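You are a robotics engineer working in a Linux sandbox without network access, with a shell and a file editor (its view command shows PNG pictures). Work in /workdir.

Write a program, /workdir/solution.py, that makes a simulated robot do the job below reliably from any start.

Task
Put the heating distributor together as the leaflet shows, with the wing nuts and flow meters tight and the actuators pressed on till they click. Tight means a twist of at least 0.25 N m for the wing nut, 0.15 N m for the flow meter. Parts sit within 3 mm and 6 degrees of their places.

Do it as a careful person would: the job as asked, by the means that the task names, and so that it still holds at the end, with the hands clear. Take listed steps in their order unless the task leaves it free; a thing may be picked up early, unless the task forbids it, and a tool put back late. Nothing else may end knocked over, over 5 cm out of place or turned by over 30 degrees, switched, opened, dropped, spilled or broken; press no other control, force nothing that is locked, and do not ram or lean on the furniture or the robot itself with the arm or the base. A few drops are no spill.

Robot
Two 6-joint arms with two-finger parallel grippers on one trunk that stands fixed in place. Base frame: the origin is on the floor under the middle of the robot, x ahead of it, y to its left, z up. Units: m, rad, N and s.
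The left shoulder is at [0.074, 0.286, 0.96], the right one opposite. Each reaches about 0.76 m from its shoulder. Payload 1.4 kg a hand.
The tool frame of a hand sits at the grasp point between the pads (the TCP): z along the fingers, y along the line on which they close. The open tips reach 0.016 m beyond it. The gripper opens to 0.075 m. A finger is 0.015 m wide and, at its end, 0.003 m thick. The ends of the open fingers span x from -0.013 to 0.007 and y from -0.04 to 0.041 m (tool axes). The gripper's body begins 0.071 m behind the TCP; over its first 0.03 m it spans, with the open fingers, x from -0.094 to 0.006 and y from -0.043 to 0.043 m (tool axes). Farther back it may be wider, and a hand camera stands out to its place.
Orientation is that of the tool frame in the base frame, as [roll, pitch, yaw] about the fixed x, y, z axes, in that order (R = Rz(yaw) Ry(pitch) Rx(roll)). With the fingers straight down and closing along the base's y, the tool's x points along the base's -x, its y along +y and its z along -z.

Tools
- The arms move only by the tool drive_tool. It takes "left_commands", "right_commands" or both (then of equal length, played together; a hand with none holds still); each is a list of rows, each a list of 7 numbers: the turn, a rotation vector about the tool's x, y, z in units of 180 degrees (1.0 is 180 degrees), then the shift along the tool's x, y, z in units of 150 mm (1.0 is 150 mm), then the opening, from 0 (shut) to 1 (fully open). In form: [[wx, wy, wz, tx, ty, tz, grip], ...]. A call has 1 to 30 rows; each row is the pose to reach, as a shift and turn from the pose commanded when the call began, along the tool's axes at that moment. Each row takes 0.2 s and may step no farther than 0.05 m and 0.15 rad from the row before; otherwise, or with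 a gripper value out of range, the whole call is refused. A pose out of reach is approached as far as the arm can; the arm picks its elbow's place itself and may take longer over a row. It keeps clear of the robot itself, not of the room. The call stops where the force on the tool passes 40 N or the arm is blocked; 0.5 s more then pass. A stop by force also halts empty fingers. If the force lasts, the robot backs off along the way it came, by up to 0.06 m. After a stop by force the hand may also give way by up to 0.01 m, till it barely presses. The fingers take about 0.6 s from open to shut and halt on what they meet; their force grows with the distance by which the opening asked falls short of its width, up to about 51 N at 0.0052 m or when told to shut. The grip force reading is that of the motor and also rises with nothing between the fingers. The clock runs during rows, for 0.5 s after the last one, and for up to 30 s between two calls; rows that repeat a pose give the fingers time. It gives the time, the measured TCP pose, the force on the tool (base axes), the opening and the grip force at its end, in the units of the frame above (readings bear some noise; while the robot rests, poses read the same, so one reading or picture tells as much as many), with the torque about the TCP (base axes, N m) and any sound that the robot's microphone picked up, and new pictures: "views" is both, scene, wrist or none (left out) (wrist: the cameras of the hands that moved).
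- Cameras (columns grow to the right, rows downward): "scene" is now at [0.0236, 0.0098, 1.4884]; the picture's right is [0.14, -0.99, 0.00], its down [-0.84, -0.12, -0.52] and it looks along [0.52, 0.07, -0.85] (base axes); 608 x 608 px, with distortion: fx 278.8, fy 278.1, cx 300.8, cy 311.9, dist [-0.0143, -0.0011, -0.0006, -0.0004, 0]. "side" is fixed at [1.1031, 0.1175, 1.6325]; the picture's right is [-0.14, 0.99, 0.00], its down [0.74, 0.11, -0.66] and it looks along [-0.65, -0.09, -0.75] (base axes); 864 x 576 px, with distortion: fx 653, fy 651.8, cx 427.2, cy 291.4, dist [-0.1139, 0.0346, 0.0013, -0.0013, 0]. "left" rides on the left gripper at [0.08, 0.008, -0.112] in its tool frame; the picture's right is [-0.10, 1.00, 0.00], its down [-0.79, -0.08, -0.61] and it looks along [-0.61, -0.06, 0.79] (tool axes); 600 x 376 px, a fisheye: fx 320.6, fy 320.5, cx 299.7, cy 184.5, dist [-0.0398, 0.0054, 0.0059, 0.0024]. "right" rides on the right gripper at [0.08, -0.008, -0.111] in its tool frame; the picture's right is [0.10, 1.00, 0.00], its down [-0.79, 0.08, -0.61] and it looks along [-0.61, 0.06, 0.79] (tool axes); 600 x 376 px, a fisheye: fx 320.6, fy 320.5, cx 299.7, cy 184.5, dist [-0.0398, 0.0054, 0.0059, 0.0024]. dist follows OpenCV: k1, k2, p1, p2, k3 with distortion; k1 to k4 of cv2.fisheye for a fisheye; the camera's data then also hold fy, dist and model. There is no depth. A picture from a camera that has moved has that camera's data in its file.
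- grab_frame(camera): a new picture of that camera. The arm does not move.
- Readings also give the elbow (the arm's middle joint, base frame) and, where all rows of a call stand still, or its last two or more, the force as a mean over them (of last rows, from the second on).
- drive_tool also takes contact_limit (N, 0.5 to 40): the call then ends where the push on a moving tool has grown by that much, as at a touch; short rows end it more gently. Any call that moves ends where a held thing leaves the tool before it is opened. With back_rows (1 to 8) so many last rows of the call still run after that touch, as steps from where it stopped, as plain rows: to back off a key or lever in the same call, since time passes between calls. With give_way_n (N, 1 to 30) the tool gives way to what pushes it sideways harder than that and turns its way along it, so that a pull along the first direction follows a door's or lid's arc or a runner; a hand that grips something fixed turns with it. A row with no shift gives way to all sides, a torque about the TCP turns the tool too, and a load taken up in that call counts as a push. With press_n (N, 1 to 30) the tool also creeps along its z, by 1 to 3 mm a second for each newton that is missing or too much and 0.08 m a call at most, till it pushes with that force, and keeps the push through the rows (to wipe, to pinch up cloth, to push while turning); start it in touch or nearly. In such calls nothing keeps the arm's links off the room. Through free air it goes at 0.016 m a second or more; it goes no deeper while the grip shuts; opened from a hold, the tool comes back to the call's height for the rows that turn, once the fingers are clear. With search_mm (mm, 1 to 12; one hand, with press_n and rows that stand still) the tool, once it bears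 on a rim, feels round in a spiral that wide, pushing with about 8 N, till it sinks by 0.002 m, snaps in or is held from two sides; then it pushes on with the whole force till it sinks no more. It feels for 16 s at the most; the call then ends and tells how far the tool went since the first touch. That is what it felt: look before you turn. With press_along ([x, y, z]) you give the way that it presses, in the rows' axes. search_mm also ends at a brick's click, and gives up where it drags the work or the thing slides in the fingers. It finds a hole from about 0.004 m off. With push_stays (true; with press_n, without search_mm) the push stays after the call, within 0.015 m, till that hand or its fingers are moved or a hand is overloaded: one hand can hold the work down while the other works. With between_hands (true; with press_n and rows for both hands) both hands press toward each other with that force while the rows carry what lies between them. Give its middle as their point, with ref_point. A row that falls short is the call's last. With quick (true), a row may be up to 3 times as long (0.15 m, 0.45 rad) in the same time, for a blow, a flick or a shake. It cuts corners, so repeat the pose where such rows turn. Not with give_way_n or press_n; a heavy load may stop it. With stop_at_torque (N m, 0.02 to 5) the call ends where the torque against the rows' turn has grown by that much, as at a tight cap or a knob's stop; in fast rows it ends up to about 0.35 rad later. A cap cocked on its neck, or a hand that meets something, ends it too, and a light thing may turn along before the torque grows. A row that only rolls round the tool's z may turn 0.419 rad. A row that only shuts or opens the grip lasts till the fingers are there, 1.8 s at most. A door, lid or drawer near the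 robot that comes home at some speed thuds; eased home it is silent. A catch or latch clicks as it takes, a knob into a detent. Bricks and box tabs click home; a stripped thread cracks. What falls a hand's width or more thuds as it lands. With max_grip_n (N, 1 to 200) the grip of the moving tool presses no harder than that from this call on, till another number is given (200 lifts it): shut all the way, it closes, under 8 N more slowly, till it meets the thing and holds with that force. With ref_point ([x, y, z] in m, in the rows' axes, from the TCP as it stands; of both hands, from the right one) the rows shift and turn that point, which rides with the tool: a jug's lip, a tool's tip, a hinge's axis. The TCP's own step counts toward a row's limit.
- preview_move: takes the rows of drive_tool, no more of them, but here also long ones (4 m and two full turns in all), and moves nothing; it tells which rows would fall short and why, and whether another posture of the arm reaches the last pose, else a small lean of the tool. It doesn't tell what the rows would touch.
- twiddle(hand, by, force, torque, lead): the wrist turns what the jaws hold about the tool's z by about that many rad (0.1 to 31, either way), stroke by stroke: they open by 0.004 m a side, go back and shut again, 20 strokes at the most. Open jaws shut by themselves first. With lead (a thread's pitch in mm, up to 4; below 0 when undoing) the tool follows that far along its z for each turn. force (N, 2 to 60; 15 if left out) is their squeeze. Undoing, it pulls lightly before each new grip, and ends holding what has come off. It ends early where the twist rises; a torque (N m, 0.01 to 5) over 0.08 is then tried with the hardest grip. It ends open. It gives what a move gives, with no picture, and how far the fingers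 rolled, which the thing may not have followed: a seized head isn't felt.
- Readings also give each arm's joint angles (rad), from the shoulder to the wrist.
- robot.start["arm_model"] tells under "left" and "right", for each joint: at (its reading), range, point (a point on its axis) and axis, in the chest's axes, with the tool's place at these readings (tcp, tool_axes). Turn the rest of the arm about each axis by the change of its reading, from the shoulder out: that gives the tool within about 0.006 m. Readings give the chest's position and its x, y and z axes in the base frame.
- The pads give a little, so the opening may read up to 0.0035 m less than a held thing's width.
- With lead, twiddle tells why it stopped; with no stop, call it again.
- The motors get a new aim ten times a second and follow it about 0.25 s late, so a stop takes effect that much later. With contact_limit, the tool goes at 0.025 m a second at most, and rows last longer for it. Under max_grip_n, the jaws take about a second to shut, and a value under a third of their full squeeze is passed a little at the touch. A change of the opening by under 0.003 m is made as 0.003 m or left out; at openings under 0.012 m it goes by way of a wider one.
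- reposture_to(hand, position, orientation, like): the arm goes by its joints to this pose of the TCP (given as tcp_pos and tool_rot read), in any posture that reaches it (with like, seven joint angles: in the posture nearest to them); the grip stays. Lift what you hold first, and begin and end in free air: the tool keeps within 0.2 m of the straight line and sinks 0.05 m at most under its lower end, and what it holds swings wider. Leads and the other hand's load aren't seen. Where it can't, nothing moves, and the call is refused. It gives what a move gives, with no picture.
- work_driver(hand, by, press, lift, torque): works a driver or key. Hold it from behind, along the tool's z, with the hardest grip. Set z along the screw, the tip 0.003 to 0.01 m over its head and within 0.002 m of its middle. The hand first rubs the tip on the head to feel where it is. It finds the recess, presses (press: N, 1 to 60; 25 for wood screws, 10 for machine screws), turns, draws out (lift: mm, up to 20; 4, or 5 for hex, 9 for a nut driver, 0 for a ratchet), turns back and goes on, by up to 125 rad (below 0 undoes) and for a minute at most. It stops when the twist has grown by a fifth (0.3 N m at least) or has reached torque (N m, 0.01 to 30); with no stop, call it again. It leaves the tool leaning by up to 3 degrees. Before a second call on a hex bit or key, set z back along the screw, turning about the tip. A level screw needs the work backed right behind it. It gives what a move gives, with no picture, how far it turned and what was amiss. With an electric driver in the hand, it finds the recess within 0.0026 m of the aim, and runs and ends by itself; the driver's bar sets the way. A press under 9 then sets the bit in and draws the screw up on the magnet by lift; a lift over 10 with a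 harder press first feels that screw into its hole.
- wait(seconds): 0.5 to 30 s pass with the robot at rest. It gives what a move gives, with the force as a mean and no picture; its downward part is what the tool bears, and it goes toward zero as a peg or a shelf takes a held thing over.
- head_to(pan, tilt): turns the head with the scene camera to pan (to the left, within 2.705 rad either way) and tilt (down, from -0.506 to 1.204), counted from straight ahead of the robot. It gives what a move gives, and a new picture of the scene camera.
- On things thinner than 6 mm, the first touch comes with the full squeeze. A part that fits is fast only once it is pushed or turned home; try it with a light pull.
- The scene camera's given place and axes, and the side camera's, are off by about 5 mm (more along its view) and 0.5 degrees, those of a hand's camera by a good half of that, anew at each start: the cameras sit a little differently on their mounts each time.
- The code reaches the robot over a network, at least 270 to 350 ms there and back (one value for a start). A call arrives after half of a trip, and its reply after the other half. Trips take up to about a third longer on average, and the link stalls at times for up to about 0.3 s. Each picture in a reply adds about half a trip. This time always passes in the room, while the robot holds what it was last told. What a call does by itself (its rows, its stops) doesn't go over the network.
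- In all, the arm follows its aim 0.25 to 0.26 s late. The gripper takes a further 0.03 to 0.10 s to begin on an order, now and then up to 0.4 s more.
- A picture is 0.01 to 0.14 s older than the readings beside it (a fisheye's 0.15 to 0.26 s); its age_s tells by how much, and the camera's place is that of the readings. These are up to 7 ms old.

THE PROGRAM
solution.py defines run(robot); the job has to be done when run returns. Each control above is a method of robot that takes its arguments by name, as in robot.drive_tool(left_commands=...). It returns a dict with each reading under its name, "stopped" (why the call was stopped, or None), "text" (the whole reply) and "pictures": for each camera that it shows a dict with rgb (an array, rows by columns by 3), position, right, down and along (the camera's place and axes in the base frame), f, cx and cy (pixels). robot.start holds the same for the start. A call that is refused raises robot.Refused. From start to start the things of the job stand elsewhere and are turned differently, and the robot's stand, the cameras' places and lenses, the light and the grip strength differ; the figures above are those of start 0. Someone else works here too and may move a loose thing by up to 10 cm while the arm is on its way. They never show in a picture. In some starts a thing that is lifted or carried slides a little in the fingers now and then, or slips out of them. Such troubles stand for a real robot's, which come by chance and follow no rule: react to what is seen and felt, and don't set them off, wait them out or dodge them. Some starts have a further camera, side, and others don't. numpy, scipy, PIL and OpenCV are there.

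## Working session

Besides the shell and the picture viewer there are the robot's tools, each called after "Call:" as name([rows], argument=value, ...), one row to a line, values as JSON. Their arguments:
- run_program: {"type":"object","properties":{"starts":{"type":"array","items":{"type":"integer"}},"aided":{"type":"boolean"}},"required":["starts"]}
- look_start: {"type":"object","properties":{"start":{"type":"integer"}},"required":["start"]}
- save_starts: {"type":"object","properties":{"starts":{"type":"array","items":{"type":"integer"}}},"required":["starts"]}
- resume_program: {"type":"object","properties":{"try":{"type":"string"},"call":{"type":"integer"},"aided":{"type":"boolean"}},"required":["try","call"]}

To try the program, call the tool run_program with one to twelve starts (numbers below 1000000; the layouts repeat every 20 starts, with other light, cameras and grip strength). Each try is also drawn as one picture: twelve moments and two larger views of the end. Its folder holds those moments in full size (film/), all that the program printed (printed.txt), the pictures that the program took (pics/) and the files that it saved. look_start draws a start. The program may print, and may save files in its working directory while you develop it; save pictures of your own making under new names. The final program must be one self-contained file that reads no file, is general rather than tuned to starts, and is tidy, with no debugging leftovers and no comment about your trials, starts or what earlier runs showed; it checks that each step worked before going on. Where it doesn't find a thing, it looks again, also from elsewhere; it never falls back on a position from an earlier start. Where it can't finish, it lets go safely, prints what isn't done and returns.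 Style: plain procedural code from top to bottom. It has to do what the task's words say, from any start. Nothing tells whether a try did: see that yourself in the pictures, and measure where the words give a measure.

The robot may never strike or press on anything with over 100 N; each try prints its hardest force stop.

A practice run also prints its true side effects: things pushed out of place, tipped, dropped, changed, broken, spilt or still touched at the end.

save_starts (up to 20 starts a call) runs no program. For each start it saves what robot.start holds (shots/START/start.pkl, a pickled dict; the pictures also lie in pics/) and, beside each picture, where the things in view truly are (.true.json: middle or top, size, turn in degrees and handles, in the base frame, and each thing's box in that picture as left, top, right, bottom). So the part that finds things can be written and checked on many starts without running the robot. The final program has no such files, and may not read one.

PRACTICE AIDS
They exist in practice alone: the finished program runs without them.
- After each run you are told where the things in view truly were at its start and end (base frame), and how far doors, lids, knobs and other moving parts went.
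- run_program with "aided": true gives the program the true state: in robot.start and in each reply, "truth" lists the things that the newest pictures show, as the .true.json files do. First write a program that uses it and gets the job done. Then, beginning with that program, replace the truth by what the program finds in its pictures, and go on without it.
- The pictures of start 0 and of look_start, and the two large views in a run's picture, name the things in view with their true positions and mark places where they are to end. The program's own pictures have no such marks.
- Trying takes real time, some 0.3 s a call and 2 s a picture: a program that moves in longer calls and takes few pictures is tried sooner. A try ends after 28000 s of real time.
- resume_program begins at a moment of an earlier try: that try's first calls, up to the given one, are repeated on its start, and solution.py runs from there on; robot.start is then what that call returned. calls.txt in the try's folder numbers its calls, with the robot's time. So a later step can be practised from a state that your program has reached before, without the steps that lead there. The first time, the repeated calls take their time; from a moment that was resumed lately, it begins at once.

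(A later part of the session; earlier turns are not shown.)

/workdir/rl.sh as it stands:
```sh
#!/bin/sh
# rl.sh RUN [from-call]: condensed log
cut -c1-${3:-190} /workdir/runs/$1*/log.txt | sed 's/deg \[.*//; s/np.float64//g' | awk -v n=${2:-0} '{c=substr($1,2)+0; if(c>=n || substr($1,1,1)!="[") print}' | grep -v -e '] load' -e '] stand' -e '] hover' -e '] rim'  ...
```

```bash
cd /workdir && cat src/p7_skills.py
```

```text
# ---------------------------------------------------------------- picking and placing

def fitting(base, seats, entry, rest, turns, play, pushes, grip):
    """How a kind is fitted: on what, where, how far above its seat it enters and first comes to rest, into how many
    equal turns its symmetry is split, how far off it still goes in, with what pushes, and how hard it is held."""
    return SimpleNamespace(**locals())


FITTINGS = {'red bar': fitting('stand', [(0, 0.055, 0.067)], 0.02, 0, 1, 0.0025, (2, 5, 8), 200),
            'blue bar': fitting('stand', [(0, -0.055, 0.067)], 0.02, 0, 1, 0.0025, (2, 5, 8), 200),
            'strap': fitting('stand', [(x, 0, 0.0735) for x in (-0.105, 0.105)], 0.0205, 0, 2, 0.0013, (0.5, 2.5), 200),
            'nut': fitting('stand', [(x, 0, 0.0895) for x in (-0.105, 0.105)], 0.0165, 0.008, 24, 0.0011, (1, 3), 200),
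            'meter': fitting('red bar', [(x, 0, 0.018) for x in (0, -0.05, 0.05)], 0.01, 0.005, 24, 0.0011, (1, 3), 40),
            'actuator': fitting('blue bar', [(x, 0, 0.017) for x in (0, -0.05, 0.05)], 0.011, 0.001, 24, 0.0011, (1.5, 4), 40)}


def base_of(kind):
    return things_of(FITTINGS[kind].base)[0]


def put_in_place(kinds):
    for kind in kinds:
        for thing in things_of(kind):
            if thing.place is not None:
                thing.pose = base_of(kind).pose @ thing.place


def locate_stand(view, kind):
    """Refit the stand together with the bars that lie in it, and then the bar that carries a kind."""
    stand = things_of('stand')[0]
    members = [(stand, np.eye(4))] + [(bar, bar.place) for bar in things_of(*BARS) if bar.place is not None]
    sightings = [(view, thing.shape, relative, scene_around(view, thing, S.arm[view.camera].load)) for thing, relative in members]
    found = fit(sightings, levelled(stand.pose), (0.006, 0.006, 0.004, 0.015, 0.015, 0.03))
    say('stand', round(found.share, 2), found.hits, err(stand.pose, found.pose), mm(np.sqrt(np.diag(found.spread))))
    if found.share < 0.4:
        guess = match_at(view, gains(view, *[thing for thing, _ in members]), 'stand', middle(stand), 0.1)[1]
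        moved = fit(sightings, guess, (0.01, 0.01, 0.004, 0.015, 0.015, 0.06), (16, 12, 8, 5, 3, 2, 2))
        found = moved if moved.share > 0.55 and moved.hits > 1.5 * found.hits + 40 else found
    stand.pose = found.pose
    put_in_place(FITTINGS)
    if base_of(kind) is not stand:
        bar = base_of(kind)
        bar.pose = fit_thing(view, bar, (0.001, 0.0007, 0.0005, 0.002, 0.002, 0.003), (4, 3, 2, 2)).pose
        say('bar', err(stand.pose @ bar.place, bar.pose))
        put_in_place([kind])


def locate_load(view):
    """Refit what the hand holds: close to how it was taken, unless the picture shows that it has slid."""
    arm = S.arm[view.camera]
    thing = arm.load
    others, across = scene_around(view, thing), view.tool[:3, 1]
    doubt = np.array([0.001, 0.0005, 0.001, 0.008, 0.008 if thing.kind in SMALL else 0.03, 0.008])
    found = fit([(view, thing.shape, arm.taken, others)], view.tool, doubt, (8, 5, 3, 2, 2))
    level = unit(np.cross(across, Z))
    pads = pose(apply(view.tool, 0.008 * Z), np.array([level, across, np.cross(level, across)]).T)
    between = inverse(pads) @ view.tool @ arm.taken
    slid = fit([(view, thing.shape, between, others)], pads, doubt * [0.5 if thing.kind == 'nut' else 4, 1.5, 4, 2, 10, 2],
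               (20, 16, 12, 8, 5, 3, 2, 2))
    say('load', round(found.share, 2), found.hits, err(np.eye(4), inverse(view.tool) @ found.pose), 'slid', round(slid.share, 2), slid.hits, err(pads, slid.pose))
    if slid.share > max(0.45, found.share + 0.15) and slid.hits > found.hits:
        thing.pose = slid.pose @ between
        arm.taken = inverse(view.tool) @ thing.pose
    else:
        thing.pose = found.pose @ arm.taken
    arm.hold = inverse(view.tool) @ centred(view, thing.kind, thing.pose)
    if apart(view.tool @ arm.hold, thing.pose)[0] > 0.003:
        arm.taken = arm.taken @ inverse(thing.pose) @ view.tool @ arm.hold


def approach(hand, thing, relative, width, stages):
    """Bring the hand to a pose in a loose thing's frame, looking before each stage: (distance left, tolerance).

    A thing that was found again just where a close picture had failed to show it is taken to be there.
    """
    known = thing.pose = settled(thing.kind, thing.pose)
    travel(hand, solve_many(hand, backed(known @ relative, 0.04)), width=width)
    for distance, within in stages:
        view, thing.pose = look(hand), known
        there = track(view, thing)
        snap(view, 'locate')
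        if not there and np.linalg.norm(middle(thing) - thing.doubted) > 0.008:
            thing.seen, thing.doubted = 1.0, middle(thing)
            raise failure(hand, 'the %s is not where it was' % thing.kind)
        if np.any(apart(known @ relative, thing.pose @ relative) > np.array([0.012, 0.2])):
            thing.seen = 0.1 if posture_of(thing.kind, thing.pose) != posture_of(thing.kind, known) else 1.0
            raise Setback('the %s does not lie as expected' % thing.kind)
        goal = thing.pose @ relative
        settle(hand, backed(goal, distance), 0.01 * Z, goal[:3, 2], within, (0.002 + distance / 5, 0.04))


def pick(plan, thing):
    hand, grasp, arm = plan.hand, plan.grasp, S.arm[plan.hand]
    stages = [(0.018, 0.002), (0, 0.001)] + ([(0, 0.0006)] if thing.kind == 'nut' and grasp.width > 0.03 else [])
    approach(hand, thing, plan.turn @ grasp.tool, plan.width, stages)
    say('at grasp', err(np.eye(4), inverse(thing.pose @ plan.turn @ grasp.tool) @ tool_pose(hand)))
    arm.hold = inverse(tool_pose(hand)) @ thing.pose @ plan.turn
    arm.squeeze = 30 if thing.kind == 'nut' and not grasp.fits else FITTINGS[thing.kind].grip
    set_jaws(hand, 0, arm.squeeze)
    say('closed', opening(hand), S.reply[hand + '_grasp_force'], force(hand))
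    if opening(hand) < 0.003 or not grasp.rough and abs(opening(hand) - grasp.width) > 0.004:
        set_jaws(hand, plan.width)
        thing.seen = 1.0
        S.blanks.append(middle(thing))
        raise failure(hand, 'the fingers missed the ' + thing.kind)
    arm.hold = arm.taken = pose((0, -(arm.hold @ grasp.tool)[1, 3], 0)) @ arm.hold
    arm.load, arm.weight = thing, BAR_WEIGHT * (thing.kind in BARS)
    shift(hand, lifted(tool_pose(hand), 0.035), 0.006)
    if grasp.fits:
        view = look(hand)
        locate_load(view)
        snap(view, 'held')
        arm.taken = arm.hold


def nod(hand, rise, push=0.0):
    """Raise or lower the hand by the shoulder alone, so that the other joints stay as they are."""
    q, shoulder = joints(hand), np.eye(6)[1]
    turn = rise / jacobian(hand, q, forward(hand, q)[:3, 3])[2, 1]
    follow(hand, [q + shoulder * turn * k / 4 for k in range(1, 5)], free=False, push=push * shoulder)


def lower(hand, depth, pushes):
    """Nod down by `depth`, leaning on what is in the way with one push after another. Returns whether it got there."""
    goal = tool_pose(hand)[2, 3] - depth
    for push in pushes:
        nod(hand, goal - tool_pose(hand)[2, 3], push)
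        say('  lower', push, mm(tool_pose(hand)[2, 3] - goal), S.reply[hand + '_ft_force'])
        if tool_pose(hand)[2, 3] < goal + 0.002:
            return True
    return False


def withdraw(hand):
    """Take the hand a little way back, or else up."""
    for goal in (backed(tool_pose(hand), 0.035), lifted(tool_pose(hand), 0.035)):
        path = straight(hand, tool_pose(hand), goal, 0.008)
        if path and follow(hand, path):
            return


def release(hand, extra=0.011):
    arm = S.arm[hand]
    thing, arm.weight = arm.load, 0
    thing.pose = tool_pose(hand) @ arm.hold
    set_jaws(hand, 0, arm.squeeze)
    set_jaws(hand, opening(hand) + extra)
    arm.load = None
    withdraw(hand)


def lay(hand, where, rest):
    """Leave the load on the table at a pose, from which it settles to another."""
    arm = S.arm[hand]
    thing, tool = arm.load, where @ inverse(arm.hold)
    travel(hand, solve_many(hand, lifted(tool, 0.03)))
    shift(hand, lifted(tool, 0.003), 0.005, free=False)
    lower(hand, tool_pose(hand)[2, 3] - tool[2, 3] + 0.005, (2, 5) if thing.kind in BARS else (1,))
    release(hand, ROLLING_ROOM if thing.kind in BARS and apart(where, rest)[1] > 0.1 else 0.011)
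    thing.pose, thing.seen, thing.tumbled = rest, 1.0, thing.tumbled or apart(where, rest)[1] > 0.1
    say('laid', near(thing))


def put_aside(hand):
    """Leave the load on a free place of the table, or else on whatever is below it."""
    arm = S.arm[hand]
    thing, grasp = arm.load, new_grasp(inverse(arm.hold), opening(hand), 0)
    stops = stopovers(thing, tool_pose(hand)[:3, 3], None)
    costs = way_costs(thing, np.array([stop[0] for stop in stops]), slice(0, 0), hand, grasp) + [stop[1] for stop in stops]
    for k in np.argsort(costs)[:min(300, np.isfinite(costs).sum())]:
        if lies_free(thing, stops[k][0]) and room_for(hand, grasp, thing, stops[k][0], grasp.width + 0.011) >= 0:
            return lay(hand, stops[k][0], stops[k][2])
    for _ in range(10):
        if not lower(hand, 0.02, (2,)):
            break
    release(hand)
    lose(thing, thing.pose)


def nudges(thing, where):
    """Ways to move a thing with a fingertip, on top of it or behind it: (cost, start, stroke, push, the thing's shift)."""
    points, found = apply(where, load_points(thing.kind)), []
    top, raised = points[points[:, 2] > points[:, 2].max() - 0.001].mean(0), points[points[:, 2] > points[:, 2].min() + 0.005]
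    for way in np.array([spin(2, angle)[:, 0] for angle in np.arange(24) * np.pi / 12]):
        rolling = np.linalg.norm(np.cross(way, where[:3, 2])) if thing.kind in SMALL[1:] else 0
        behind = np.r_[top[:2], points[:, 2].min() + 0.005] - way * (((top - points) @ way).max() + 0.014)
        for start, length, push in ((top, 0.06 - 0.045 * rolling ** 2, 3), (behind, 0.06, 0), (behind, 0.035, 0)):
            rooms = [gap(raised + way * length * k / 4, 0, [thing], 0.04, 0) for k in range(5)]
            if min(rooms) > min(0.004, rooms[0] - 0.001) and on_map(S.table, top + way * length) > 0.04 + 0.05 * rolling:
                nearer = [max(0.5, min(radius(hand, point) for hand in HANDS)) for point in (top, top + way * length)]
                cost = 100 * (nearer[1] - nearer[0] + rooms[0] - rooms[-1]) + (6 * rolling if push else 1)
                found.append((cost, start, way * (length + 0.012 * (not push)), push, way * length))
    return found


def drag(thing):
    """Bring a thing that cannot be taken nearer or into the open with the shut fingertips. Returns whether it could."""
    where, options = settled(thing.kind, thing.pose), []
    attitudes = np.radians(list(itertools.product(range(-120, 121, 15), range(0, 73, 6), (0, 45, -45, 90, -90, 105, -105))))
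    for hand in HANDS if thing.kind not in BARS else ():
        rotations = np.array([pointing(bearing(hand, middle(thing)) + swing, tilt, roll) for swing, tilt, roll in attitudes])
        lowest = [-0.001, 0, 0.015] - np.clip(4 * rotations[:, 2], -1, 1) * [0.0065, 0.003, 0]
        hands = np.array([pose(-rotation @ corner, rotation) for rotation, corner in zip(rotations, lowest)])
        awkward = 0.5 * np.abs(attitudes[:, 0]) + attitudes[:, 1] + np.abs(np.cos(attitudes[:, 2]))
        for cost, start, stroke, push, moved in nudges(thing, where):
            tools = pose(start) @ hands
            costs = cost + awkward + 2 * np.maximum(reach_cost(hand, tools, 0.03), reach_cost(hand, pose(stroke) @ tools, 0.03))
            options += [(costs[k], hand, tools[k], stroke, push, moved) for k in np.argsort(costs)[:200] if np.isfinite(costs[k])]
    for _, hand, tool, stroke, push, moved in sorted(options, key=lambda option: option[0]):
        stages = [(pose(stroke * k / 4) @ tool, [thing] * bool(k or push)) for k in range(5)] + [(backed(tool, 0.025), [])]
        if all(arm_gap(hand, solve_many(hand, stage), 0, left_out) > 0.001 for stage, left_out in stages):
            say('drag', thing.kind, hand, tilts(tool), push, mm(stroke))
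            relative = inverse(where) @ lifted(tool, 0.007 * bool(push))
            approach(hand, thing, relative, 0, [(0.01, 0.002), (0, 0.0015)])
            tool, thing.seen = lifted(thing.pose @ relative, -0.007 * bool(push)), 1.0
            path = straight(hand, tool, pose(stroke) @ tool, 0.004)
            if path is None:
                raise failure(hand, 'the %s is out of reach' % thing.kind)
            follow(hand, [solve_many(hand, tool)] * 4, free=False, push=push)
            follow(hand, path, free=False, push=push, pushing=True)
            nod(hand, 0.03)
            thing.pose = pose(moved) @ thing.pose
            say('dragged', near(thing))
            return True
    return False


# ---------------------------------------------------------------- bringing a part into its seat

def height_over(hand, where):
    """How far the load is above a pose on its base."""
    arm = S.arm[hand]
    return (tool_pose(hand) @ arm.hold)[2, 3] - (base_of(arm.load.kind).pose @ where)[2, 3]


def likeness(first, second):
    """How alike the load looks in two pictures of the hand that holds it; far below 1 if it has turned in the fingers."""
    arm = S.arm[second.camera]
    spots = pixels(second, apply(second.tool @ arm.hold, skin(arm.load.shape, 0.002) * [0.9, 0.7, 0.9])).T[::-1]
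    shades = [ndimage.map_coordinates(view.linear.mean(-1), spots, order=1, mode='nearest') for view in (first, second)]
    return np.corrcoef(np.log(np.array(shades) + 0.01))[0, 1]


def side_play(hand):
    """How far the hand gets when it is moved gently from side to side."""
    tool, reached = tool_pose(hand), []
    for side in (0.006, -0.006, 0):
        shift(hand, tool @ pose(Y * side), 0.004, free=False)
        reached.append(tool_pose(hand)[:3, 3])
    say('side play', mm((reached[0] - reached[1]) @ tool[:3, 1]), mm(reached[2] - tool[:3, 3]))
    return (reached[0] - reached[1]) @ tool[:3, 1]


def hover(hand, entry, looks):
    """Hold the load just over a pose on its base, on the arc that the shoulder takes.

    Gives where that arc arrives on the pose's level, in the base's frame.
    """
    arm, kind = S.arm[hand], S.arm[hand].load.kind
    tip = Z * 0.012 * (kind == 'strap')
    for _ in range(looks):
        view = arm.view = look(hand)
        locate_stand(view, kind)
        locate_load(view)
        snap(view, 'hover')
        point, target = apply(arm.hold, tip), apply(base_of(kind).pose @ entry, tip)
        way = unit(jacobian(hand, joints(hand), target)[:3, 1])
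        goal = pose(0.005 * way / way[2]) @ base_of(kind).pose @ entry @ inverse(arm.hold)
        before = apply(tool_pose(hand), point)
        say('hover', err(tool_pose(hand) @ arm.hold, goal @ arm.hold), near(arm.load))
        settle(hand, goal, point, way, FITTINGS[kind].play / 2, (0.003, 0.035))
        if np.linalg.norm(apply(tool_pose(hand), point) - before) < 0.003:
            break
    now = apply(tool_pose(hand), point)
    return apply(inverse(base_of(kind).pose), now + way * (target[2] - now[2]) / way[2])


def enter(hand, seat):
    """Bring the load over its seat and feel it in, trying the likeliest spot that is left each time."""
    arm, kind = S.arm[hand], S.arm[hand].load.kind
    fits = FITTINGS[kind]
    entry = lifted(seat, fits.entry)
    travel(hand, solve_many(hand, lifted(base_of(kind).pose @ entry, 0.018) @ inverse(arm.hold)))
    if kind == 'meter':
        hover(hand, pose(0.008 * Y) @ entry, 2)
        lower(hand, height_over(hand, entry) + 0.008, fits.pushes)
        say('rim at', mm(height_over(hand, entry)), near(arm.load))
        entry = lifted(entry, np.clip(height_over(hand, entry), -0.006, 0.006))
        nod(hand, 0.006)
    spots = np.stack(np.meshgrid(*[np.arange(-0.006, 0.0061, 0.0003)] * 2, [0]), -1)[:, :, 0]
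    across = spots @ (inverse(base_of(kind).pose) @ tool_pose(hand))[:3, 1]
    distance = np.linalg.norm(spots, axis=-1)
    chance = np.exp(-0.5 * ((distance / 0.0017) ** 2 + (across / 0.0011) ** 2)) + 0.05 * np.exp(-0.5 * (distance / 0.003) ** 2)
    for attempt in range(6 if kind in BARS else 24):
        aim = spots.reshape(-1, 3)[ndimage.gaussian_filter(chance, fits.play / 0.0005, mode='constant').argmax()]
        earlier, landing = arm.view, hover(hand, pose(aim) @ entry, 2 if attempt else 4) - entry[:3, 3]
        say('likeness', attempt and round(likeness(earlier, arm.view), 2))
        if attempt and kind == 'nut' and likeness(earlier, arm.view) < 0.5:
            break
        inside = lower(hand, height_over(hand, entry) + min(0.008, fits.entry - fits.rest - 0.0005), fits.pushes)
        say('PECK', kind, attempt, mm(aim[:2]), mm(landing[:2]), inside, mm(height_over(hand, entry)), where_truly(hand, seat))
        if inside and (kind != 'nut' or side_play(hand) < 0.007):
            return
        chance *= 1 - 0.85 * np.exp(-(np.linalg.norm((spots - landing)[..., :2], axis=-1) / fits.play) ** 4)
        nod(hand, 0.005 + 0.01 * inside - height_over(hand, entry))
        if inside:
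            break
    raise failure(hand, 'the %s does not go into its seat' % kind)


def set_down(hand, seat):
    """Take the load, which has entered its seat, all the way down and let go."""
    fits = FITTINGS[S.arm[hand].load.kind]
    rest = lifted(seat, fits.rest)
    if fits.entry - fits.rest > 0.012:
        shift(hand, lifted(tool_pose(hand), -height_over(hand, rest) - 0.002), 0.004, free=False)
    if not fits.rest or height_over(hand, rest) > 0.003:
        lower(hand, height_over(hand, rest) + 0.002, fits.pushes[:2])
    release(hand)


def check_place(hand, thing):
    """Make sure by pictures that a thing sits where it was put; if not, it counts as loose again."""
    for roll in (None, 0, 1.5, -1.5):
        view = look(hand) if roll is None else look_at(middle(thing), roll, 0.24)
        if view:
            place, thing.place = thing.place, None
            locate_stand(view, thing.kind)
            thing.place, thing.pose = place, base_of(thing.kind).pose @ place
            found = confirm(view, gains(view, thing), thing, thing.pose)
            off = to_vector(inverse(thing.pose) @ found.pose)
            snap(view, 'placed')
            say('PLACED', thing.kind, '%.2f %.2f %d' % (found.share, found.score, found.hits), mm(off[:3]), deg(off[3:]), near(thing))
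            limit = [0.004] * 3 + [0.15, 0.15, 4] if thing.kind in SMALL else [0.0022, 0.003, 0.003, 0.04, 0.06, 0.08]
            if found.share > 0.4 and found.hits > 20 and (np.abs(off) < limit).all():
                thing.place = place @ pose(off[:3] * [1, 0.5, 0] * (thing.kind in BARS))
                return
    thing.place, thing.pose, thing.seen = None, found.pose, 1.0 if found.rating < 1 else 0.2
    raise Setback('the %s does not sit right' % thing.kind)
```

```bash
cd /workdir && cat src/p8_screw.py src/dev.py off.py
```

```text
# ---------------------------------------------------------------- screwing and pressing

# For each kind: height of the fingertips over its seat, opening for the way back, least opening when it is held,
# the angle that it takes to screw it home, the twist that shows it to be tight with some to spare,
# and the squeeze while it runs free and at the end.
THREADS = {'nut': (0.0045, 0.056, 0.012, 40, 0.4, (16, 45)), 'meter': (0.021, 0.037, 0.021, 19, 0.24, (25, 25))}
STEP = np.radians(5)
TILTS = np.radians([0, 8, 16, 24, 32, 40, 44, 48, 51, 54, 58, 61, 64])


def grip_at(azimuth, tilt, lean):
    """Tool pose with the fingertips on both sides of the z axis, down to the origin."""
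    beyond = 0.007 * np.sin(tilt) - 0.006 * np.cos(tilt) ** 2
    return pose(0.005 * Z, spin(2, azimuth) @ spin(0, lean)) @ tip_pose(np.array([beyond, 0, -0.005]), pointing(0, tilt))


def sweeps(thing, point, width, hand, lean, least):
    """Free clockwise sweeps round an upright part, each with a cost. The tilt may change on the way round a nut."""
    runs, found = {}, []
    for turn in STEP * np.arange(24, -25, -1):
        tools = np.array([grip_at(bearing(hand, point) + turn, tilt, lean * turn) for tilt in TILTS])
        before, runs = runs, {}
        for k in np.nonzero(reach_cost(hand, pose(point) @ tools, least) < 5)[0]:
            if arm_gap(hand, solve_many(hand, pose(point) @ tools[k]), width, [thing]) > 0.001:
                run = max((before.get(j, []) for j in ((k, k - 1, k + 1) if thing.kind == 'nut' else (k,))), key=len)
                runs[k] = run[-36:] + [(TILTS[k], tools[k])]
                tilts, angle = [tilt for tilt, _ in runs[k]], STEP * (len(runs[k]) - 1)
                cost = 0.5 * np.mean(tilts) + 0.4 * np.abs(np.diff(tilts)).sum() + 0.2 * abs(turn + angle / 2) - angle
                found.append((cost, hand, np.array([tool for _, tool in runs[k]])))
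    return found


def plan_stroke(thing, point, width):
    """The hand and the tool poses, taken from a point on a part's axis, of the best stroke.

    Wings need well over a quarter turn, or the jaws would push them back as they shut; the hand may lean for that.
    """
    options = [(1.0, None, [])]
    for lean, least in ((0, 0.1), (-0.12, 0.05)):
        if not lean or thing.kind == 'nut' and STEP * len(min(options, key=lambda option: option[0])[2]) < 2.2:
            options += [option for hand in HANDS for option in sweeps(thing, point, width, hand, lean, least)]
    return min(options, key=lambda option: option[0])[1:]


def order_seats(kind):
    """The seats of a kind in the order that leaves the hand the most room at each."""
    base, real = base_of(kind).pose, S.things

    @functools.lru_cache(None)
    def hardship(seat, taken):
        S.things = list(real)
        thing = [add_thing(kind, base @ pose(other)) for other in (seat, *taken)][0]
        stroke = plan_stroke(thing, apply(thing.pose, 0.021 * Z), 2 * thing.shape.high[0] + 0.011)[1]
        S.things = real
        return 1 / (0.07 + STEP * len(stroke)) ** 2

    return min(itertools.permutations(FITTINGS[kind].seats),
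               key=lambda order: sum(hardship(seat, frozenset(order[:k])) for k, seat in enumerate(order)))


def swing(hand, tools, last, width, push=0.0):
    """Set the jaws, then carry the hand along a stroke, from where it is to one of its poses."""
    for _ in range(2):
        first = np.argmin([apart(tool, tool_pose(hand))[1] for tool in tools])
        way = np.linspace(first, last, abs(last - first) + 1).round().astype(int)
        if follow(hand, solve_many(hand, tools[way[1:] if first != last else way]), width, width > 0, push):
            break


def screw(thing):
    """Turn a part that sits on its thread, stroke by stroke, until the twist shows it to be tight.

    The jaws bring a wing nut into line as they shut, which takes it on to the next half turn.
    """
    height, width, least, home, tight, squeezes = THREADS[thing.kind]
    rest, winged = FITTINGS[thing.kind].rest, thing.kind == 'nut'
    seat = lifted(thing.place, -rest)
    hand, stroke = plan_stroke(thing, apply(base_of(thing.kind).pose @ seat, Z * height), width)
    if STEP * len(stroke) < (1.1 if winged else 0.3):
        raise Setback('there is no room to turn the ' + thing.kind)
    say('stroke plan', thing.kind, hand, deg(STEP * (len(stroke) - 1)), [tilts(tool)[:2] for tool in stroke[::4]], deg(np.arcsin(stroke[0][2, 1])))
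    twists, signs, misses, stiff, limit = [], 0, 0, 0, thing.turned + 3 * home

    def tools():
        risen = rest * max(0, 1 - thing.turned / (0.6 * home)) - 0.002 * misses
        return pose(apply(base_of(thing.kind).pose @ seat, Z * (height + risen))) @ stroke

    travel(hand, solve_many(hand, backed(tools()[len(stroke) // 2], 0.04)), width=width)
    locate_stand(look(hand), thing.kind)
    shift(hand, tools()[len(stroke) // 2], 0.006)
    askew = np.arcsin(np.clip(stroke[:-3, :3, 1] @ thing.pose[:3, 0], -1, 1))
    at = np.argmax(np.cos(2 * askew) + 2 * np.cos(4 * askew)) if winged and not thing.turned else 0
    while signs < 2 and misses < 3 and stiff < 12 and thing.turned < limit:
        swing(hand, tools(), at, width)
        if not twists or misses:
            view = look(hand)
            locate_stand(view, thing.kind)
            snap(view, 'stroke')
        settle(hand, tools()[at], 0.01 * Z, Z, 0.002, (0.0025, 0.06))
        set_jaws(hand, 0, squeezes[bool(stiff)])
        held = opening(hand)
        misses = misses + 1 if held < least else 0
        while at < len(stroke) - 1 and signs < 2 and opening(hand) > least:
            left = len(stroke) - 1 - at
            at += round(left / np.ceil(left / (4 if stiff else 12 if thing.turned > 0.8 * home else 18)))
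            swing(hand, tools(), at, 0, 1.0)
            twists.append(S.reply[hand + '_wrist_torque'][2])
            rise = twists[-1] - np.clip(np.median(twists[:8]), 0, 0.25)
            say('STROKE', thing.kind, deg(thing.turned), at, held, opening(hand), 'twist', twists[-1], 'stiff', stiff, 'az', deg(heading(tool_pose(hand)[:3, 1])) - 90, 'astray', mm((inverse(tools()[at]) @ tool_pose(hand))[:3, 3]), where_truly(hand, None, thing) if stiff or at == len(stroke) - 1 else '')
            signs = signs + 1 + (rise > 1.5 * tight) if rise > tight * max(0.72, 1 - 0.04 * stiff) else max(0, signs - 0.25)
            if not stiff and thing.turned > 0.6 * home and (rise > tight / 3 or least + 0.005 < opening(hand) < 0.035 and winged):
                stiff = 1
                set_jaws(hand, 0, squeezes[1])
        set_jaws(hand, 0, squeezes[bool(stiff)])
        thing.turned += (np.pi if winged else STEP * (len(stroke) - 1)) * (not misses)
        at, stiff = 0, stiff + (stiff > 0 or thing.turned > 1.5 * home)
    set_jaws(hand, width)
    withdraw(hand)
    if misses == 3:
        lose(thing, thing.pose)
    if signs < 2:
        raise Setback('the %s does not come tight' % thing.kind)
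    thing.place = seat


def press(thing):
    """Press an actuator home with the shut fingertips, harder and harder until it clicks."""
    def top(height):
        return apply(base_of(thing.kind).pose @ thing.place, Z * (0.0525 + height))

    options = []
    for hand, tilt, turn in itertools.product(HANDS, np.radians(np.arange(0, 61, 5)), (0, 0.4, -0.4, 0.8, -0.8)):
        tool = tip_pose(top(0), pointing(bearing(hand, top(0)) + turn, tilt))
        options.append((tilt + 0.3 * abs(turn) + reach_cost(hand, tool), hand, tool))
    for cost, hand, tool in sorted(options, key=lambda option: option[0]):
        if np.isfinite(cost) and arm_gap(hand, solve_many(hand, tool), 0, [thing]) > 0.004:
            break
    else:
        raise Setback('there is no room to press the actuator')
    travel(hand, solve_many(hand, lifted(tool, 0.025)), width=0)
    view = look(hand)
    locate_stand(view, thing.kind)
    snap(view, 'press')
    settle(hand, tip_pose(top(0.006), tool[:3, :3]), 0.015 * Z, Z, 0.0012, (0.003, 0.05))
    q = solve_many(hand, tip_pose(top(0), tool[:3, :3]))
    for push in (4, 12, 18, 23, 28, 33, 38, 44):
        if S.snapped or not follow(hand, [q] * 4, free=False, push=push, pushing=push > 4):
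            break
        say('PRESS', push, err(forward(hand, q), tool_pose(hand)), force(hand)[0], S.snapped)
    follow(hand, [q] * 3, free=False)
    shift(hand, lifted(tool_pose(hand), 0.03))
    if not S.snapped:
        raise failure(hand, 'the actuator does not click')
# ======================================================== development aids
import pickle, base64, zlib, time, sys, traceback
np.set_printoptions(precision=4,suppress=True,linewidth=170)
LOGF=None
def say(*a):
    global LOGF
    if LOGF is None: LOGF=open('log.txt','w')
    print('[%d t%.0f]'%(CALLS[0],S.reply['time']),*a,file=LOGF); LOGF.flush()
CALLS=[0]; VIEWS=[]
class Spy:
    def __init__(s,r): s.r=r; s.start=r.start; s.Refused=r.Refused
    def __getattr__(s,n):
        def f(**k):
            out=getattr(s.r,n)(**k); CALLS[0]+=1
            if n=='grab_frame':
                S.reply['truth']=out.get('truth')

            if out.get('stopped') or 'out of reach' in out.get('text','') or n in('twiddle',) or 'search_mm' in k or any(w in out.get('text','') for w in('sound','click','crack','thud','heard','microphone')):
                say('   >>',n,{a:b for a,b in k.items() if 'commands' not in a},out.get('stopped'),'|',' / '.join(l for l in out['text'].split('\n') if not l.startswith(('left','right','chest','head','time','truth','stopped')))[:600])
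            return out
        return f
def mm(v): return (np.array(v)*1000).round(1)
def deg(v): return np.degrees(v).round(1)
def err(a,b):
    return '%s mm %s deg'%(mm(b[:3,3]-a[:3,3]),deg(Rotation.from_matrix(b[:3,:3]@a[:3,:3].T).as_rotvec()))
def force(h): return S.reply.get(h+'_mean force',S.reply[h+'_ft_force']),S.reply[h+'_wrist_torque']
def draw(view,scene,scale=1.0,others=None):
    im=cv2.resize(view.rgb[:,:,::-1],None,fx=scale,fy=scale,interpolation=cv2.INTER_CUBIC)
    for k,(m,T) in enumerate(scene):
        e=outline(view,m,T,view.screens+[s for j,s in enumerate(scene) if j!=k])[0]
        for u,v in pixels(view,apply(T,e[:,:3])).reshape(-1,2):
            cv2.circle(im,(int(((u+.5)*scale-.5)*16),int(((v+.5)*scale-.5)*16)),9,(0,255,0),-1,cv2.LINE_AA,4)
    return im
def snap(view,tag):
    VIEWS.append(dict(call=CALLS[0],tag=tag,view={k:v for k,v in vars(view).items() if k not in('linear','screens','match')},width=opening(view.camera) if view.camera in HANDS else 0,
        things=[(t.kind,t.pose.copy()) for t in S.things if t.kind in SHAPES],truth=S.reply.get('truth')))
def checkpoint(name):
    keep={k:v for k,v in vars(S).items() if k not in('robot','reply','things','arm')}
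    keep['things']=[{k:v for k,v in vars(t).items() if k not in('shape','evicted')} for t in S.things]
    keep['arm']={h:SimpleNamespace(**{**vars(a),'view':None,'load':None if a.load is None else S.things.index(a.load)}) for h,a in S.arm.items()}
    for k in('table','clutter','bare'): keep[k]=keep[k].clip(-.1,.1).astype(np.float16)
    pickle.dump((CALLS[0],keep),open('ck_%s.pkl'%name,'wb')); say('checkpoint',name)
def unpack(raw):
    CALLS[0],keep=pickle.loads(raw); S.balance={}; vars(S).update(keep); S.things=[]
    for k in('table','clutter','bare'):
        if k in keep: setattr(S,k,keep[k].astype(float))
    for t in keep['things']:
        t=t if isinstance(t,dict) else vars(t)
        if t['kind'] in SHAPES: vars(add_thing(t['kind'],t['pose'])).update({k:v for k,v in t.items() if k!='shape'})
    for k,v in dict(blanks=[],snapped=False,bare=keep.get('bare',keep['clutter']).astype(float)).items(): vars(S).setdefault(k,v)
    for a in S.arm.values():
        for k,v in dict(failures=[],target=None,taken=a.hold,view=None,squeeze=200).items(): vars(a).setdefault(k,v)
        a.base=getattr(a,'base',pose(getattr(a,'shift',np.zeros(3)))); a.load=None if a.load is None else S.things[a.load]
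def restore(robot,blob):
    unpack(zlib.decompress(base64.b64decode(blob))); S.robot=robot; S.reply=robot.start
NAMES={'distributor stand':'stand','red flow bar':'red bar','blue return bar':'blue bar','clamp strap':'strap','wing nut':'nut','flow meter':'meter','valve actuator':'actuator','meter holder':'holder','bar rest':'rest'}
def truth(kind=None):
    T=S.reply.get('truth') or []
    return [(t['name'],t['centre'],t['yaw'],t['tilt']) for t in T if kind is None or NAMES.get(t['name'])==kind]
job=run
def run(robot):
    robot=Spy(robot)
    try:
        if RESUME: restore(robot,RESUME)
        main(robot)
    except Exception:
        say(traceback.format_exc()); print(traceback.format_exc()[-600:])
    finally:
        for v in VIEWS: v['view']['rgb']=cv2.imencode('.png',v['view']['rgb'])[1]; v['view']['lens']={k:x for k,x in v['view']['lens'].items() if k!='rgb'}
        pickle.dump(VIEWS,open('views.pkl','wb'))
def near(thing):
    t=min(truth(thing.kind),key=lambda t:np.linalg.norm(np.array(t[1])-middle(thing)),default=None)
    return t and t[1:]
def tilts(T): return '%.0f/%.0f'%(deg(np.arccos(-T[2,2])),deg(np.arccos(-T[2,:3]@[-.61,0,.79])))
def where_truly(h,seat,thing=None):
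    if not AIDED[0]: return ''
    thing=thing or S.arm[h].load
    if seat is None and thing.kind!='nut': return ''
    S.robot.grab_frame(camera=h); t=near(thing); b=truth(FITTINGS[thing.kind].base)
    if not t or not b or seat is None: return t
    R=spin(2,np.radians(b[0][2])); c=R.T@(np.array(t[0])-b[0][1])+([0,0,.053] if thing.kind in BARS+('strap','nut') else [-.017,0,-.003])
    return 'true',mm(c-seat[:3,3]),t[1:]
AIDED=[0]
"""offline helpers: import * gives the program's namespace plus stored views"""
import glob,pickle
for _f in sorted(glob.glob('src/p*.py'))+['src/dev.py']: exec(compile(open(_f).read(),_f,'exec'))
S.balance={}
def load_ck(run,name): unpack(open(glob.glob(f'runs/{run}*/ck_{name}.pkl')[0],'rb').read())
def load_views(run):
    out=[]
    for e in pickle.load(open(glob.glob(f'runs/{run}*/views.pkl')[0],'rb')):
        v=SimpleNamespace(**e['view']); v.rgb=v.rgb if v.rgb.ndim==3 else cv2.imdecode(v.rgb,1); v.linear=cv2.GaussianBlur((v.rgb.astype(np.float32)/255)**2.2,(0,0),0.6); w=round(1000*e['width'])
        v.screens=[(finger_shape(w),v.tool),(palm_shape(w),v.tool)] if v.camera in HANDS else []
        v.match=None; v.call,v.tag,v.things,v.truth,v.width=e['call'],e['tag'],e['things'],e['truth'],e['width']; out.append(v)
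    return out
def grid(ims,cols,f='v/a.png'):
    H=max(i.shape[0] for i in ims); W=max(i.shape[1] for i in ims)
    ims=[cv2.copyMakeBorder(i,0,H-i.shape[0],0,W-i.shape[1],0) for i in ims]
    while len(ims)%cols: ims.append(ims[0]*0)
    cv2.imwrite(f,np.vstack([np.hstack(ims[i:i+cols]) for i in range(0,len(ims),cols)]))
def label(im,t): return cv2.putText(np.ascontiguousarray(im),str(t),(3,14),0,.5,(0,255,255))
```

```bash
cd /workdir && cat kin.py && cat src/p4_plan.py | sed -n 1,75p && ./rl.sh 044_start1 0 200 | grep -v '^ ' | tail -22
```

```text
"""kinematic harness: kin.py LAYOUTS"""
exec(open("off.py").read())
import json
def tr(s):
    th={}
    for f in sorted(glob.glob(f'shots/{s}/pics/*.true.json')):
        for t in json.load(open(f))['things']: th[(t['name'],tuple(t['centre']))]=t
    return list(th.values())
Q={}; W={}; V=[0]
def say(*a):
    if V[0] or a[0] in('plan','SETBACK','drag','aside','stroke plan','HIT'): print('  [%d %.0fs]'%(CALLS[0],time.process_time()-T0[0]),*a,flush=True)
    if a[0]=='SETBACK': raise Quit()
T0=[0]
def snap(*a): pass
def checkpoint(*a): pass
def joints(h): return Q[h].copy()
def opening(h): return W[h]
def take_over(h): pass
def near(t): return ''
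def force(h): return '',''
real_look=look
def look(c):
    CALLS[0]+=1; return SimpleNamespace(camera=c)
def track(v,t): return True
def locate(v,t): t.seen=.2; return True
def observe(*a): pass
def in_sight(*a): return 1
def locate_stand(v,k): put_in_place(FITTINGS)
def locate_load(v): a=S.arm[v.camera]; a.load.pose=tool_pose(v.camera)@a.hold
def check_place(h,t): pass
def side_play(h): return 0
def tell_posture(t): t.tumbled=False
def set_jaws(h,width,force=200):
    CALLS[0]+=1; S.arm[h].width=width; T=inverse(tool_pose(h)); w=width
    if width<W[h]+1e-6 and W[h]>0:
        if S.arm[h].load: w=W[h]
        else:
            if PICK[0]: w=max(w,PICK[1])
            for t in things_of(*THREADS):
                if t.place is not None and not t.done: w=max(w,.02 if t.kind=='nut' else .026)
    W[h]=w
PICK=[None,0]; real_pick=pick
def pick(plan,t):
    PICK[:]=t,plan.grasp.width; real_pick(plan,t); PICK[0]=None
def follow(h,path,width=None,free=True,push=0.,pushing=False):
    CALLS[0]+=1+len(path)//30
    if width is not None and abs(width-S.arm[h].width)>.001: set_jaws(h,width); CALLS[0]-=1
    m=min(slack(h,q) for q in path)
    if m<.0: say('HIT','limit',round(m,3),[f.name for f in traceback.extract_stack()[-5:-1]])
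    Q[h]=np.array(path[-1]); S.snapped|=np.max(push)>20
    tight=any(t.kind in THREADS and not t.done and t.turned>THREADS[t.kind][3] for t in S.things)
    S.reply[h+'_wrist_torque']=[0,0,.08+.6*tight]
    return True
def world(s):
    st=pickle.load(open(f'shots/{s}/start.pkl','rb'))
    robot=SimpleNamespace(start=st,Refused=KeyError,grab_frame=lambda camera:st)
    begin(robot); CALLS[0]=0; T0[0]=time.process_time()
    for h in HANDS: Q[h]=PARKED[h].copy(); W[h]=.075
    map_table(real_look('scene')); S.clutter=np.ones_like(S.table); S.bare=S.clutter
    T=tr(s)
    for t in T:
        k=NAMES.get(t['name']); c=np.array(t['centre']); yaw=np.radians(t['yaw']); R=spin(2,yaw); flat=pose([c[0],c[1],TABLE],R)
        if k in('stand','strap','holder','rest'): add_thing(k,flat)
        elif t['name']=='distributor leaflet': add_thing('leaflet',flat@pose((0,-.095,0)))
    if not things_of('rest'):
        t=[t for t in T if t['name']=='red flow bar'][0]; R=spin(2,np.radians(t['yaw'])); add_thing('rest',levelled(pose(t['centre']+R@[.017,.044,0],R)))
    for t in T:
        k=NAMES.get(t['name']); c=np.array(t['centre']); yaw=np.radians(t['yaw'])
        if k in BARS: add_thing(k,laid(k,c,yaw,0 if t['tilt']<45 else SIDE[0]))
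        elif k in SMALL: add_thing(k,laid(k,c,yaw-np.pi/2))
    st=things_of('stand')[0].pose; H=pickle.load(open('d2.pkl','rb'))
    if s+100 in H:
        d=dict(H[s+100][1]); S.table=H[s+100][0]
        add_thing('leaflet',d['leaflet']); things_of('rest')[0].pose=d['rest']
        if s in(12,15): things_of('blue bar')[0].pose=dict(pickle.load(open('ds.pkl','rb'))[s+100])['blue bar']
        if not things_of('holder'): add_thing('holder',d['holder'])
    else: add_thing('leaflet',pose(st[:3,3]+[.15,0,0],spin(2,-np.pi/2)))
    for t in S.things: t.seen=.2
SIDE=[1]
COL=[(150,190,220),(160,160,160),(40,170,200),(30,30,200),(200,90,30),(250,250,250),(190,190,190),(110,160,210),(230,220,200),(60,60,60)]
def top(title='',extra=(),k=600):
    im=np.full((int(.75*k),int(1.3*k),3),40,np.uint8); px=lambda p:np.stack([(.8-p[...,1])*k,(.9-p[...,0])*k],-1)
    g=np.stack(np.meshgrid(.8-np.arange(im.shape[1])/k,.9-np.arange(im.shape[0])/k)[::-1],-1); im[on_map(S.table,g)>0]=(90,120,140)
    tris=[(tri[:,2].mean(),px(tri),t.kind) for t in S.things for tri in apply(t.pose,t.shape.triangles)]+[(tri[:,2].mean(),px(tri),'') for f,P in extra for tri in apply(P,f.triangles)]
    for z,p,kd in sorted(tris,key=lambda e:e[0]):
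        c=np.array({'red bar':COL[3],'blue bar':COL[4],'meter':(80,80,255),'actuator':COL[5],'nut':(0,255,0),'strap':COL[1],'':COL[9]}.get(kd,COL[7]))*min(1,.75+4*(z-TABLE))
        cv2.fillConvexPoly(im,(p*8).astype(np.int32),c.tolist(),cv2.LINE_AA,3)
    for h in HANDS:
        for r in(.5,.7): cv2.circle(im,tuple(px(BASE[h]).astype(int)),int(r*k),(0,200,200))
    return label(im,title)
class Quit(Exception): pass
def blockers(h,g,th,P,w):
    tool=P@g.tool; out={}
    for stage in (tool,backed(tool,.02),backed(tool,.04),lifted(tool,.018),lifted(tool,.035)):
        q=solve_many(h,stage); pts,room=arm_points(h,q,min(.075,w))
        d={'joint':slack(h,q)-.03,'table':(pts[:,2]-room).min()-TABLE+.002,'trunk':spare(TRUNK,pts,room+.012)}
        for t in S.things:
            if t is not th: d[t.kind]=min(d.get(t.kind,1),spare(t.shape,apply(inverse(t.pose),pts),room))
        for k,v in d.items(): out[k]=min(out.get(k,1),v)
    k=min(out,key=out.get); return out[k],k
def why(th,goals):
    where=settled(th.kind,th.pose); po=posture_of(th.kind,where)
    for name,P,fam in(('start',[where],[po if th.kind in SMALL else 0]),('goal',goals,[0,1] if th.kind in SMALL else [0])):
        R=[(*blockers(h,g,th,p,g.width+(.011 if name=='start' else .008)),h,tilts(p@g.tool),g.width) for h in HANDS for f in fam for g in grasps(th.kind,f) for p in P[::3] if (g.fits or name=='start') and np.isfinite(reach_cost(h,p@g.tool))]
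        R.sort(reverse=True); c=middle(th) if name=='start' else P[0][:3,3]
        print('   WHY',th.kind,name,c[:2].round(2),'r%.2f'%min(radius(h,c) for h in HANDS),len(R),sum(r[0]>=0 for r in R),[('%.1f'%(1000*r[0]),*r[1:]) for r in R[:2]])
real_free_up=free_up; FU=[0]
def free_up(t):
    FU[0]+=1
    if FU[0]==1: why(t,goals_for(t.kind))
    if FU[0]>3: raise Quit()
    real_free_up(t)
real_fit_one=fit_one
def fit_one(k):
    FU[0]=0
    if k=='nut' and('f1' in sys.argv or 'f2' in sys.argv): raise Quit()
    real_fit_one(k)
def get_bearings(): pass
if __name__=='__main__':
    V[0]='v' in sys.argv
    for s in [int(a) for a in sys.argv[1:] if a.isdigit()]:
        world(s); FL=[int(a[1]) for a in sys.argv if a in('f1','f2')]
        for t in things_of('strap')*len(FL): t.pose=laid('strap',middle(t),heading(t.pose[:3,0]),FL[0])
        if 1: print('layout',s,{k:len(things_of(k)) for k in KINDS if len(things_of(k))!=KINDS[k][0]})
        b=begin; begin=lambda r:None
        try: job(S.robot)
        except Quit: print('  QUIT'); cv2.imwrite(f'v/k{s}.png',top(s))
        except Exception: print('EXC',traceback.extract_tb(sys.exc_info()[2])[-2:],sys.exc_info()[1])
        begin=b; print('  end',CALLS[0],'calls %.0f s'%(time.process_time()-T0[0]),flush=True)
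# ---------------------------------------------------------------- keeping clear

PARKED = {hand: np.array([yaw, -0.3, 1.9, 1.1, 0, 0]) for hand, yaw in zip(HANDS, (1.3, -1.3))}


def hand_points(width):
    """Points on the hand at an opening, and the room that each needs."""
    return hand_points_mm(3 * int(np.ceil(width / 0.003 - 0.01)))


@functools.lru_cache(None)
def hand_points_mm(width):
    fingers = skin(finger_shape(width), 0.005)
    tips = [(x, side * (width / 2000 + y), z) for side in (-1, 1) for x, y, z in ((.006, .003, .016), (-.0075, .002, .0145))]
    fingers = np.vstack([fingers, tips])
    body = np.vstack([skin(palm_shape(width), 0.016), skin(CAMERA, 0.016)])
    wrist = np.linspace(-LINKS[5], (-0.044, 0, -0.125), 3)
    return np.vstack([fingers, body, wrist]), np.r_[0.001 + 0.05 * (0.016 - fingers[:, 2]), [0.007] * len(body), [0.045] * 3]


@functools.lru_cache(None)
def hand_corners(width):
    """The outermost points of the hand and of the room that it needs."""
    points, room = hand_points(width)
    points = (points[:, None] + room[:, None, None] * unit(np.array(list(itertools.product((-1, 0, 1), repeat=3))))).reshape(-1, 3)
    return points[ConvexHull(points).vertices]


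@functools.lru_cache(None)
def load_points(kind):
    return skin(SHAPES[kind], 0.012 if 'bar' in kind else 0.006)


def arm_points(hand, q, width):
    tool, points, _ = chain(hand, q)
    near, room = hand_points(width)
    links = [np.linspace(points[2], points[3], 8), np.linspace(points[3], points[4], 3)]
    return np.vstack([apply(tool, near)] + links), np.r_[room, np.full(11, 0.045)]


def spare(form, points, room, enough=0.03):
    """The least spare room between a shape and points in its frame."""
    outside = np.maximum(form.low - points, points - form.high).max(1)
    near = outside - room < enough
    if not near.any():
        return enough
    beyond = np.maximum.reduceat(points[near] @ form.planes[:, :3].T + form.planes[:, 3], form.first, axis=1).min(1)
    return min(enough, (np.maximum(beyond, outside[near]) - room[near]).min())


def gap(points, room, left_out=(), enough=0.03, floor=TABLE):
    """The least spare room between points and the table, the trunk and the things."""
    room = np.broadcast_to(room, len(points))
    least = min((points[:, 2] - room).min() - floor, spare(TRUNK, points, room + 0.012, enough))
    least = min(least, (np.maximum(on_map(S.clutter, points), points[:, 2] - TABLE - 0.04) - room).min())
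    low, high = points.min(0) - room.max() - enough, points.max(0) + room.max() + enough
    for thing in S.things:
        corners = apply(thing.pose, thing.shape.corners)
        if (corners.max(0) > low).all() and (corners.min(0) < high).all() and thing not in left_out:
            least = spare(thing.shape, (points - thing.pose[:3, 3]) @ thing.pose[:3, :3], room, least)
    return least


def lies_free(thing, where):
    """Whether a thing can be laid down at a pose."""
    points = apply(where, load_points(thing.kind))
    if thing.kind in BARS and ground_level(thing.kind, where[:3, 3]) > TABLE:
        return gap(points, 0.005, [thing] + things_of('rest')) > 0
    feet = points[points[:, 2] < TABLE + 0.012]
    return on_map(S.table, feet).min() > 0.005 and gap(points + Z * np.clip(TABLE + 0.013 - points[:, 2:], 0, 1), 0.012, [thing]) > 0


def free_spots(thing, shunned=None):
    """Places on the table within easy reach, each with a cost for being near the edge or anything else."""
    spots = np.array(list(itertools.product(np.arange(0.22, 0.66, 0.03), np.arange(-0.5, 0.7, 0.04), [TABLE])))
[59 t178] locate strap 0.89 0.90 127 0 [ 2.2  0.9 -0.4] mm [ 0.1  0.1 -0.4] deg
[61 t182] locate red bar 0.73 0.59 194 0 [-4.3 -9.7 10.9] mm [ 0.7  0.3 -1. ] deg
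[63 t186] locate blue bar 0.71 0.61 169 0 [ 4.4 -7.8  1.8] mm [-0.7 -2.3 -0.8] deg
[63 t186] checkpoint cal
[67 t200] locate strap 0.80 0.88 118 0 [ 2.  -1.   0.5] mm [-0.1  0.1 -0.2] deg
[74 t219] posture 0 1.7 [((0.86), 0.89), ((0.86), 0.85), ((0.82), 0.89)] 1.66 ([0.313, -0.132, 0.747], 168.0, 0)
[74 t219] posture 1 4.7 [((0.76), 0.8), ((0.79), 0.81), ((0.73), 0.86)] 1.39 ([0.313, -0.132, 0.747], 168.0, 0)
[74 t219] posture 2 12.2 [((0.4), 0.56), ((0.48), 0.51), ((0.33), 0.59)] 0.47 ([0.313, -0.132, 0.747], 168.0, 0)
[74 t219] LIE 1 ('right', '79/42')
[87 t253] at grasp [ 0.3 -0.5 -1. ] mm [-0.  -0.4  0.3] deg
[88 t255] closed 0.0216 58.3 ([-1.0, 0.0, 0.3], [0.02, -0.02, 0.04])
[93 t275]   lower 1 4.4 [-2.3, 1.8, 5.8]
[96 t280] laid ([0.333, -0.181, 0.747], -1.0, 180)
[98 t287] locate strap 0.72 0.86 109 0 [-8.4 -2.1 -0.6] mm [ 0.1  0.  -0.5] deg
[105 t306] posture 0 5.3 [((0.67), 0.88), ((0.81), 0.88), ((0.76), 0.87)] 1.41 ([0.333, -0.181, 0.747], -1.0, 180)
[105 t306] posture 1 0.6 [((0.84), 0.88), ((0.89), 0.9), ((0.78), 0.9)] 1.7 ([0.333, -0.181, 0.747], -1.0, 180)
[105 t306] posture 2 7.0 [((0.44), 0.52), ((0.67), 0.59), ((0.52), 0.55)] 0.82 ([0.333, -0.181, 0.747], -1.0, 180)
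[105 t306] NOW 1 [ 0.3344 -0.18    0.7473] -180.4 ([0.333, -0.181, 0.747], -1.0, 180)
[105 t306] FLIP None
[105 t306] Traceback (most recent call last):
AttributeError: 'NoneType' object has no attribute 'hand'
```

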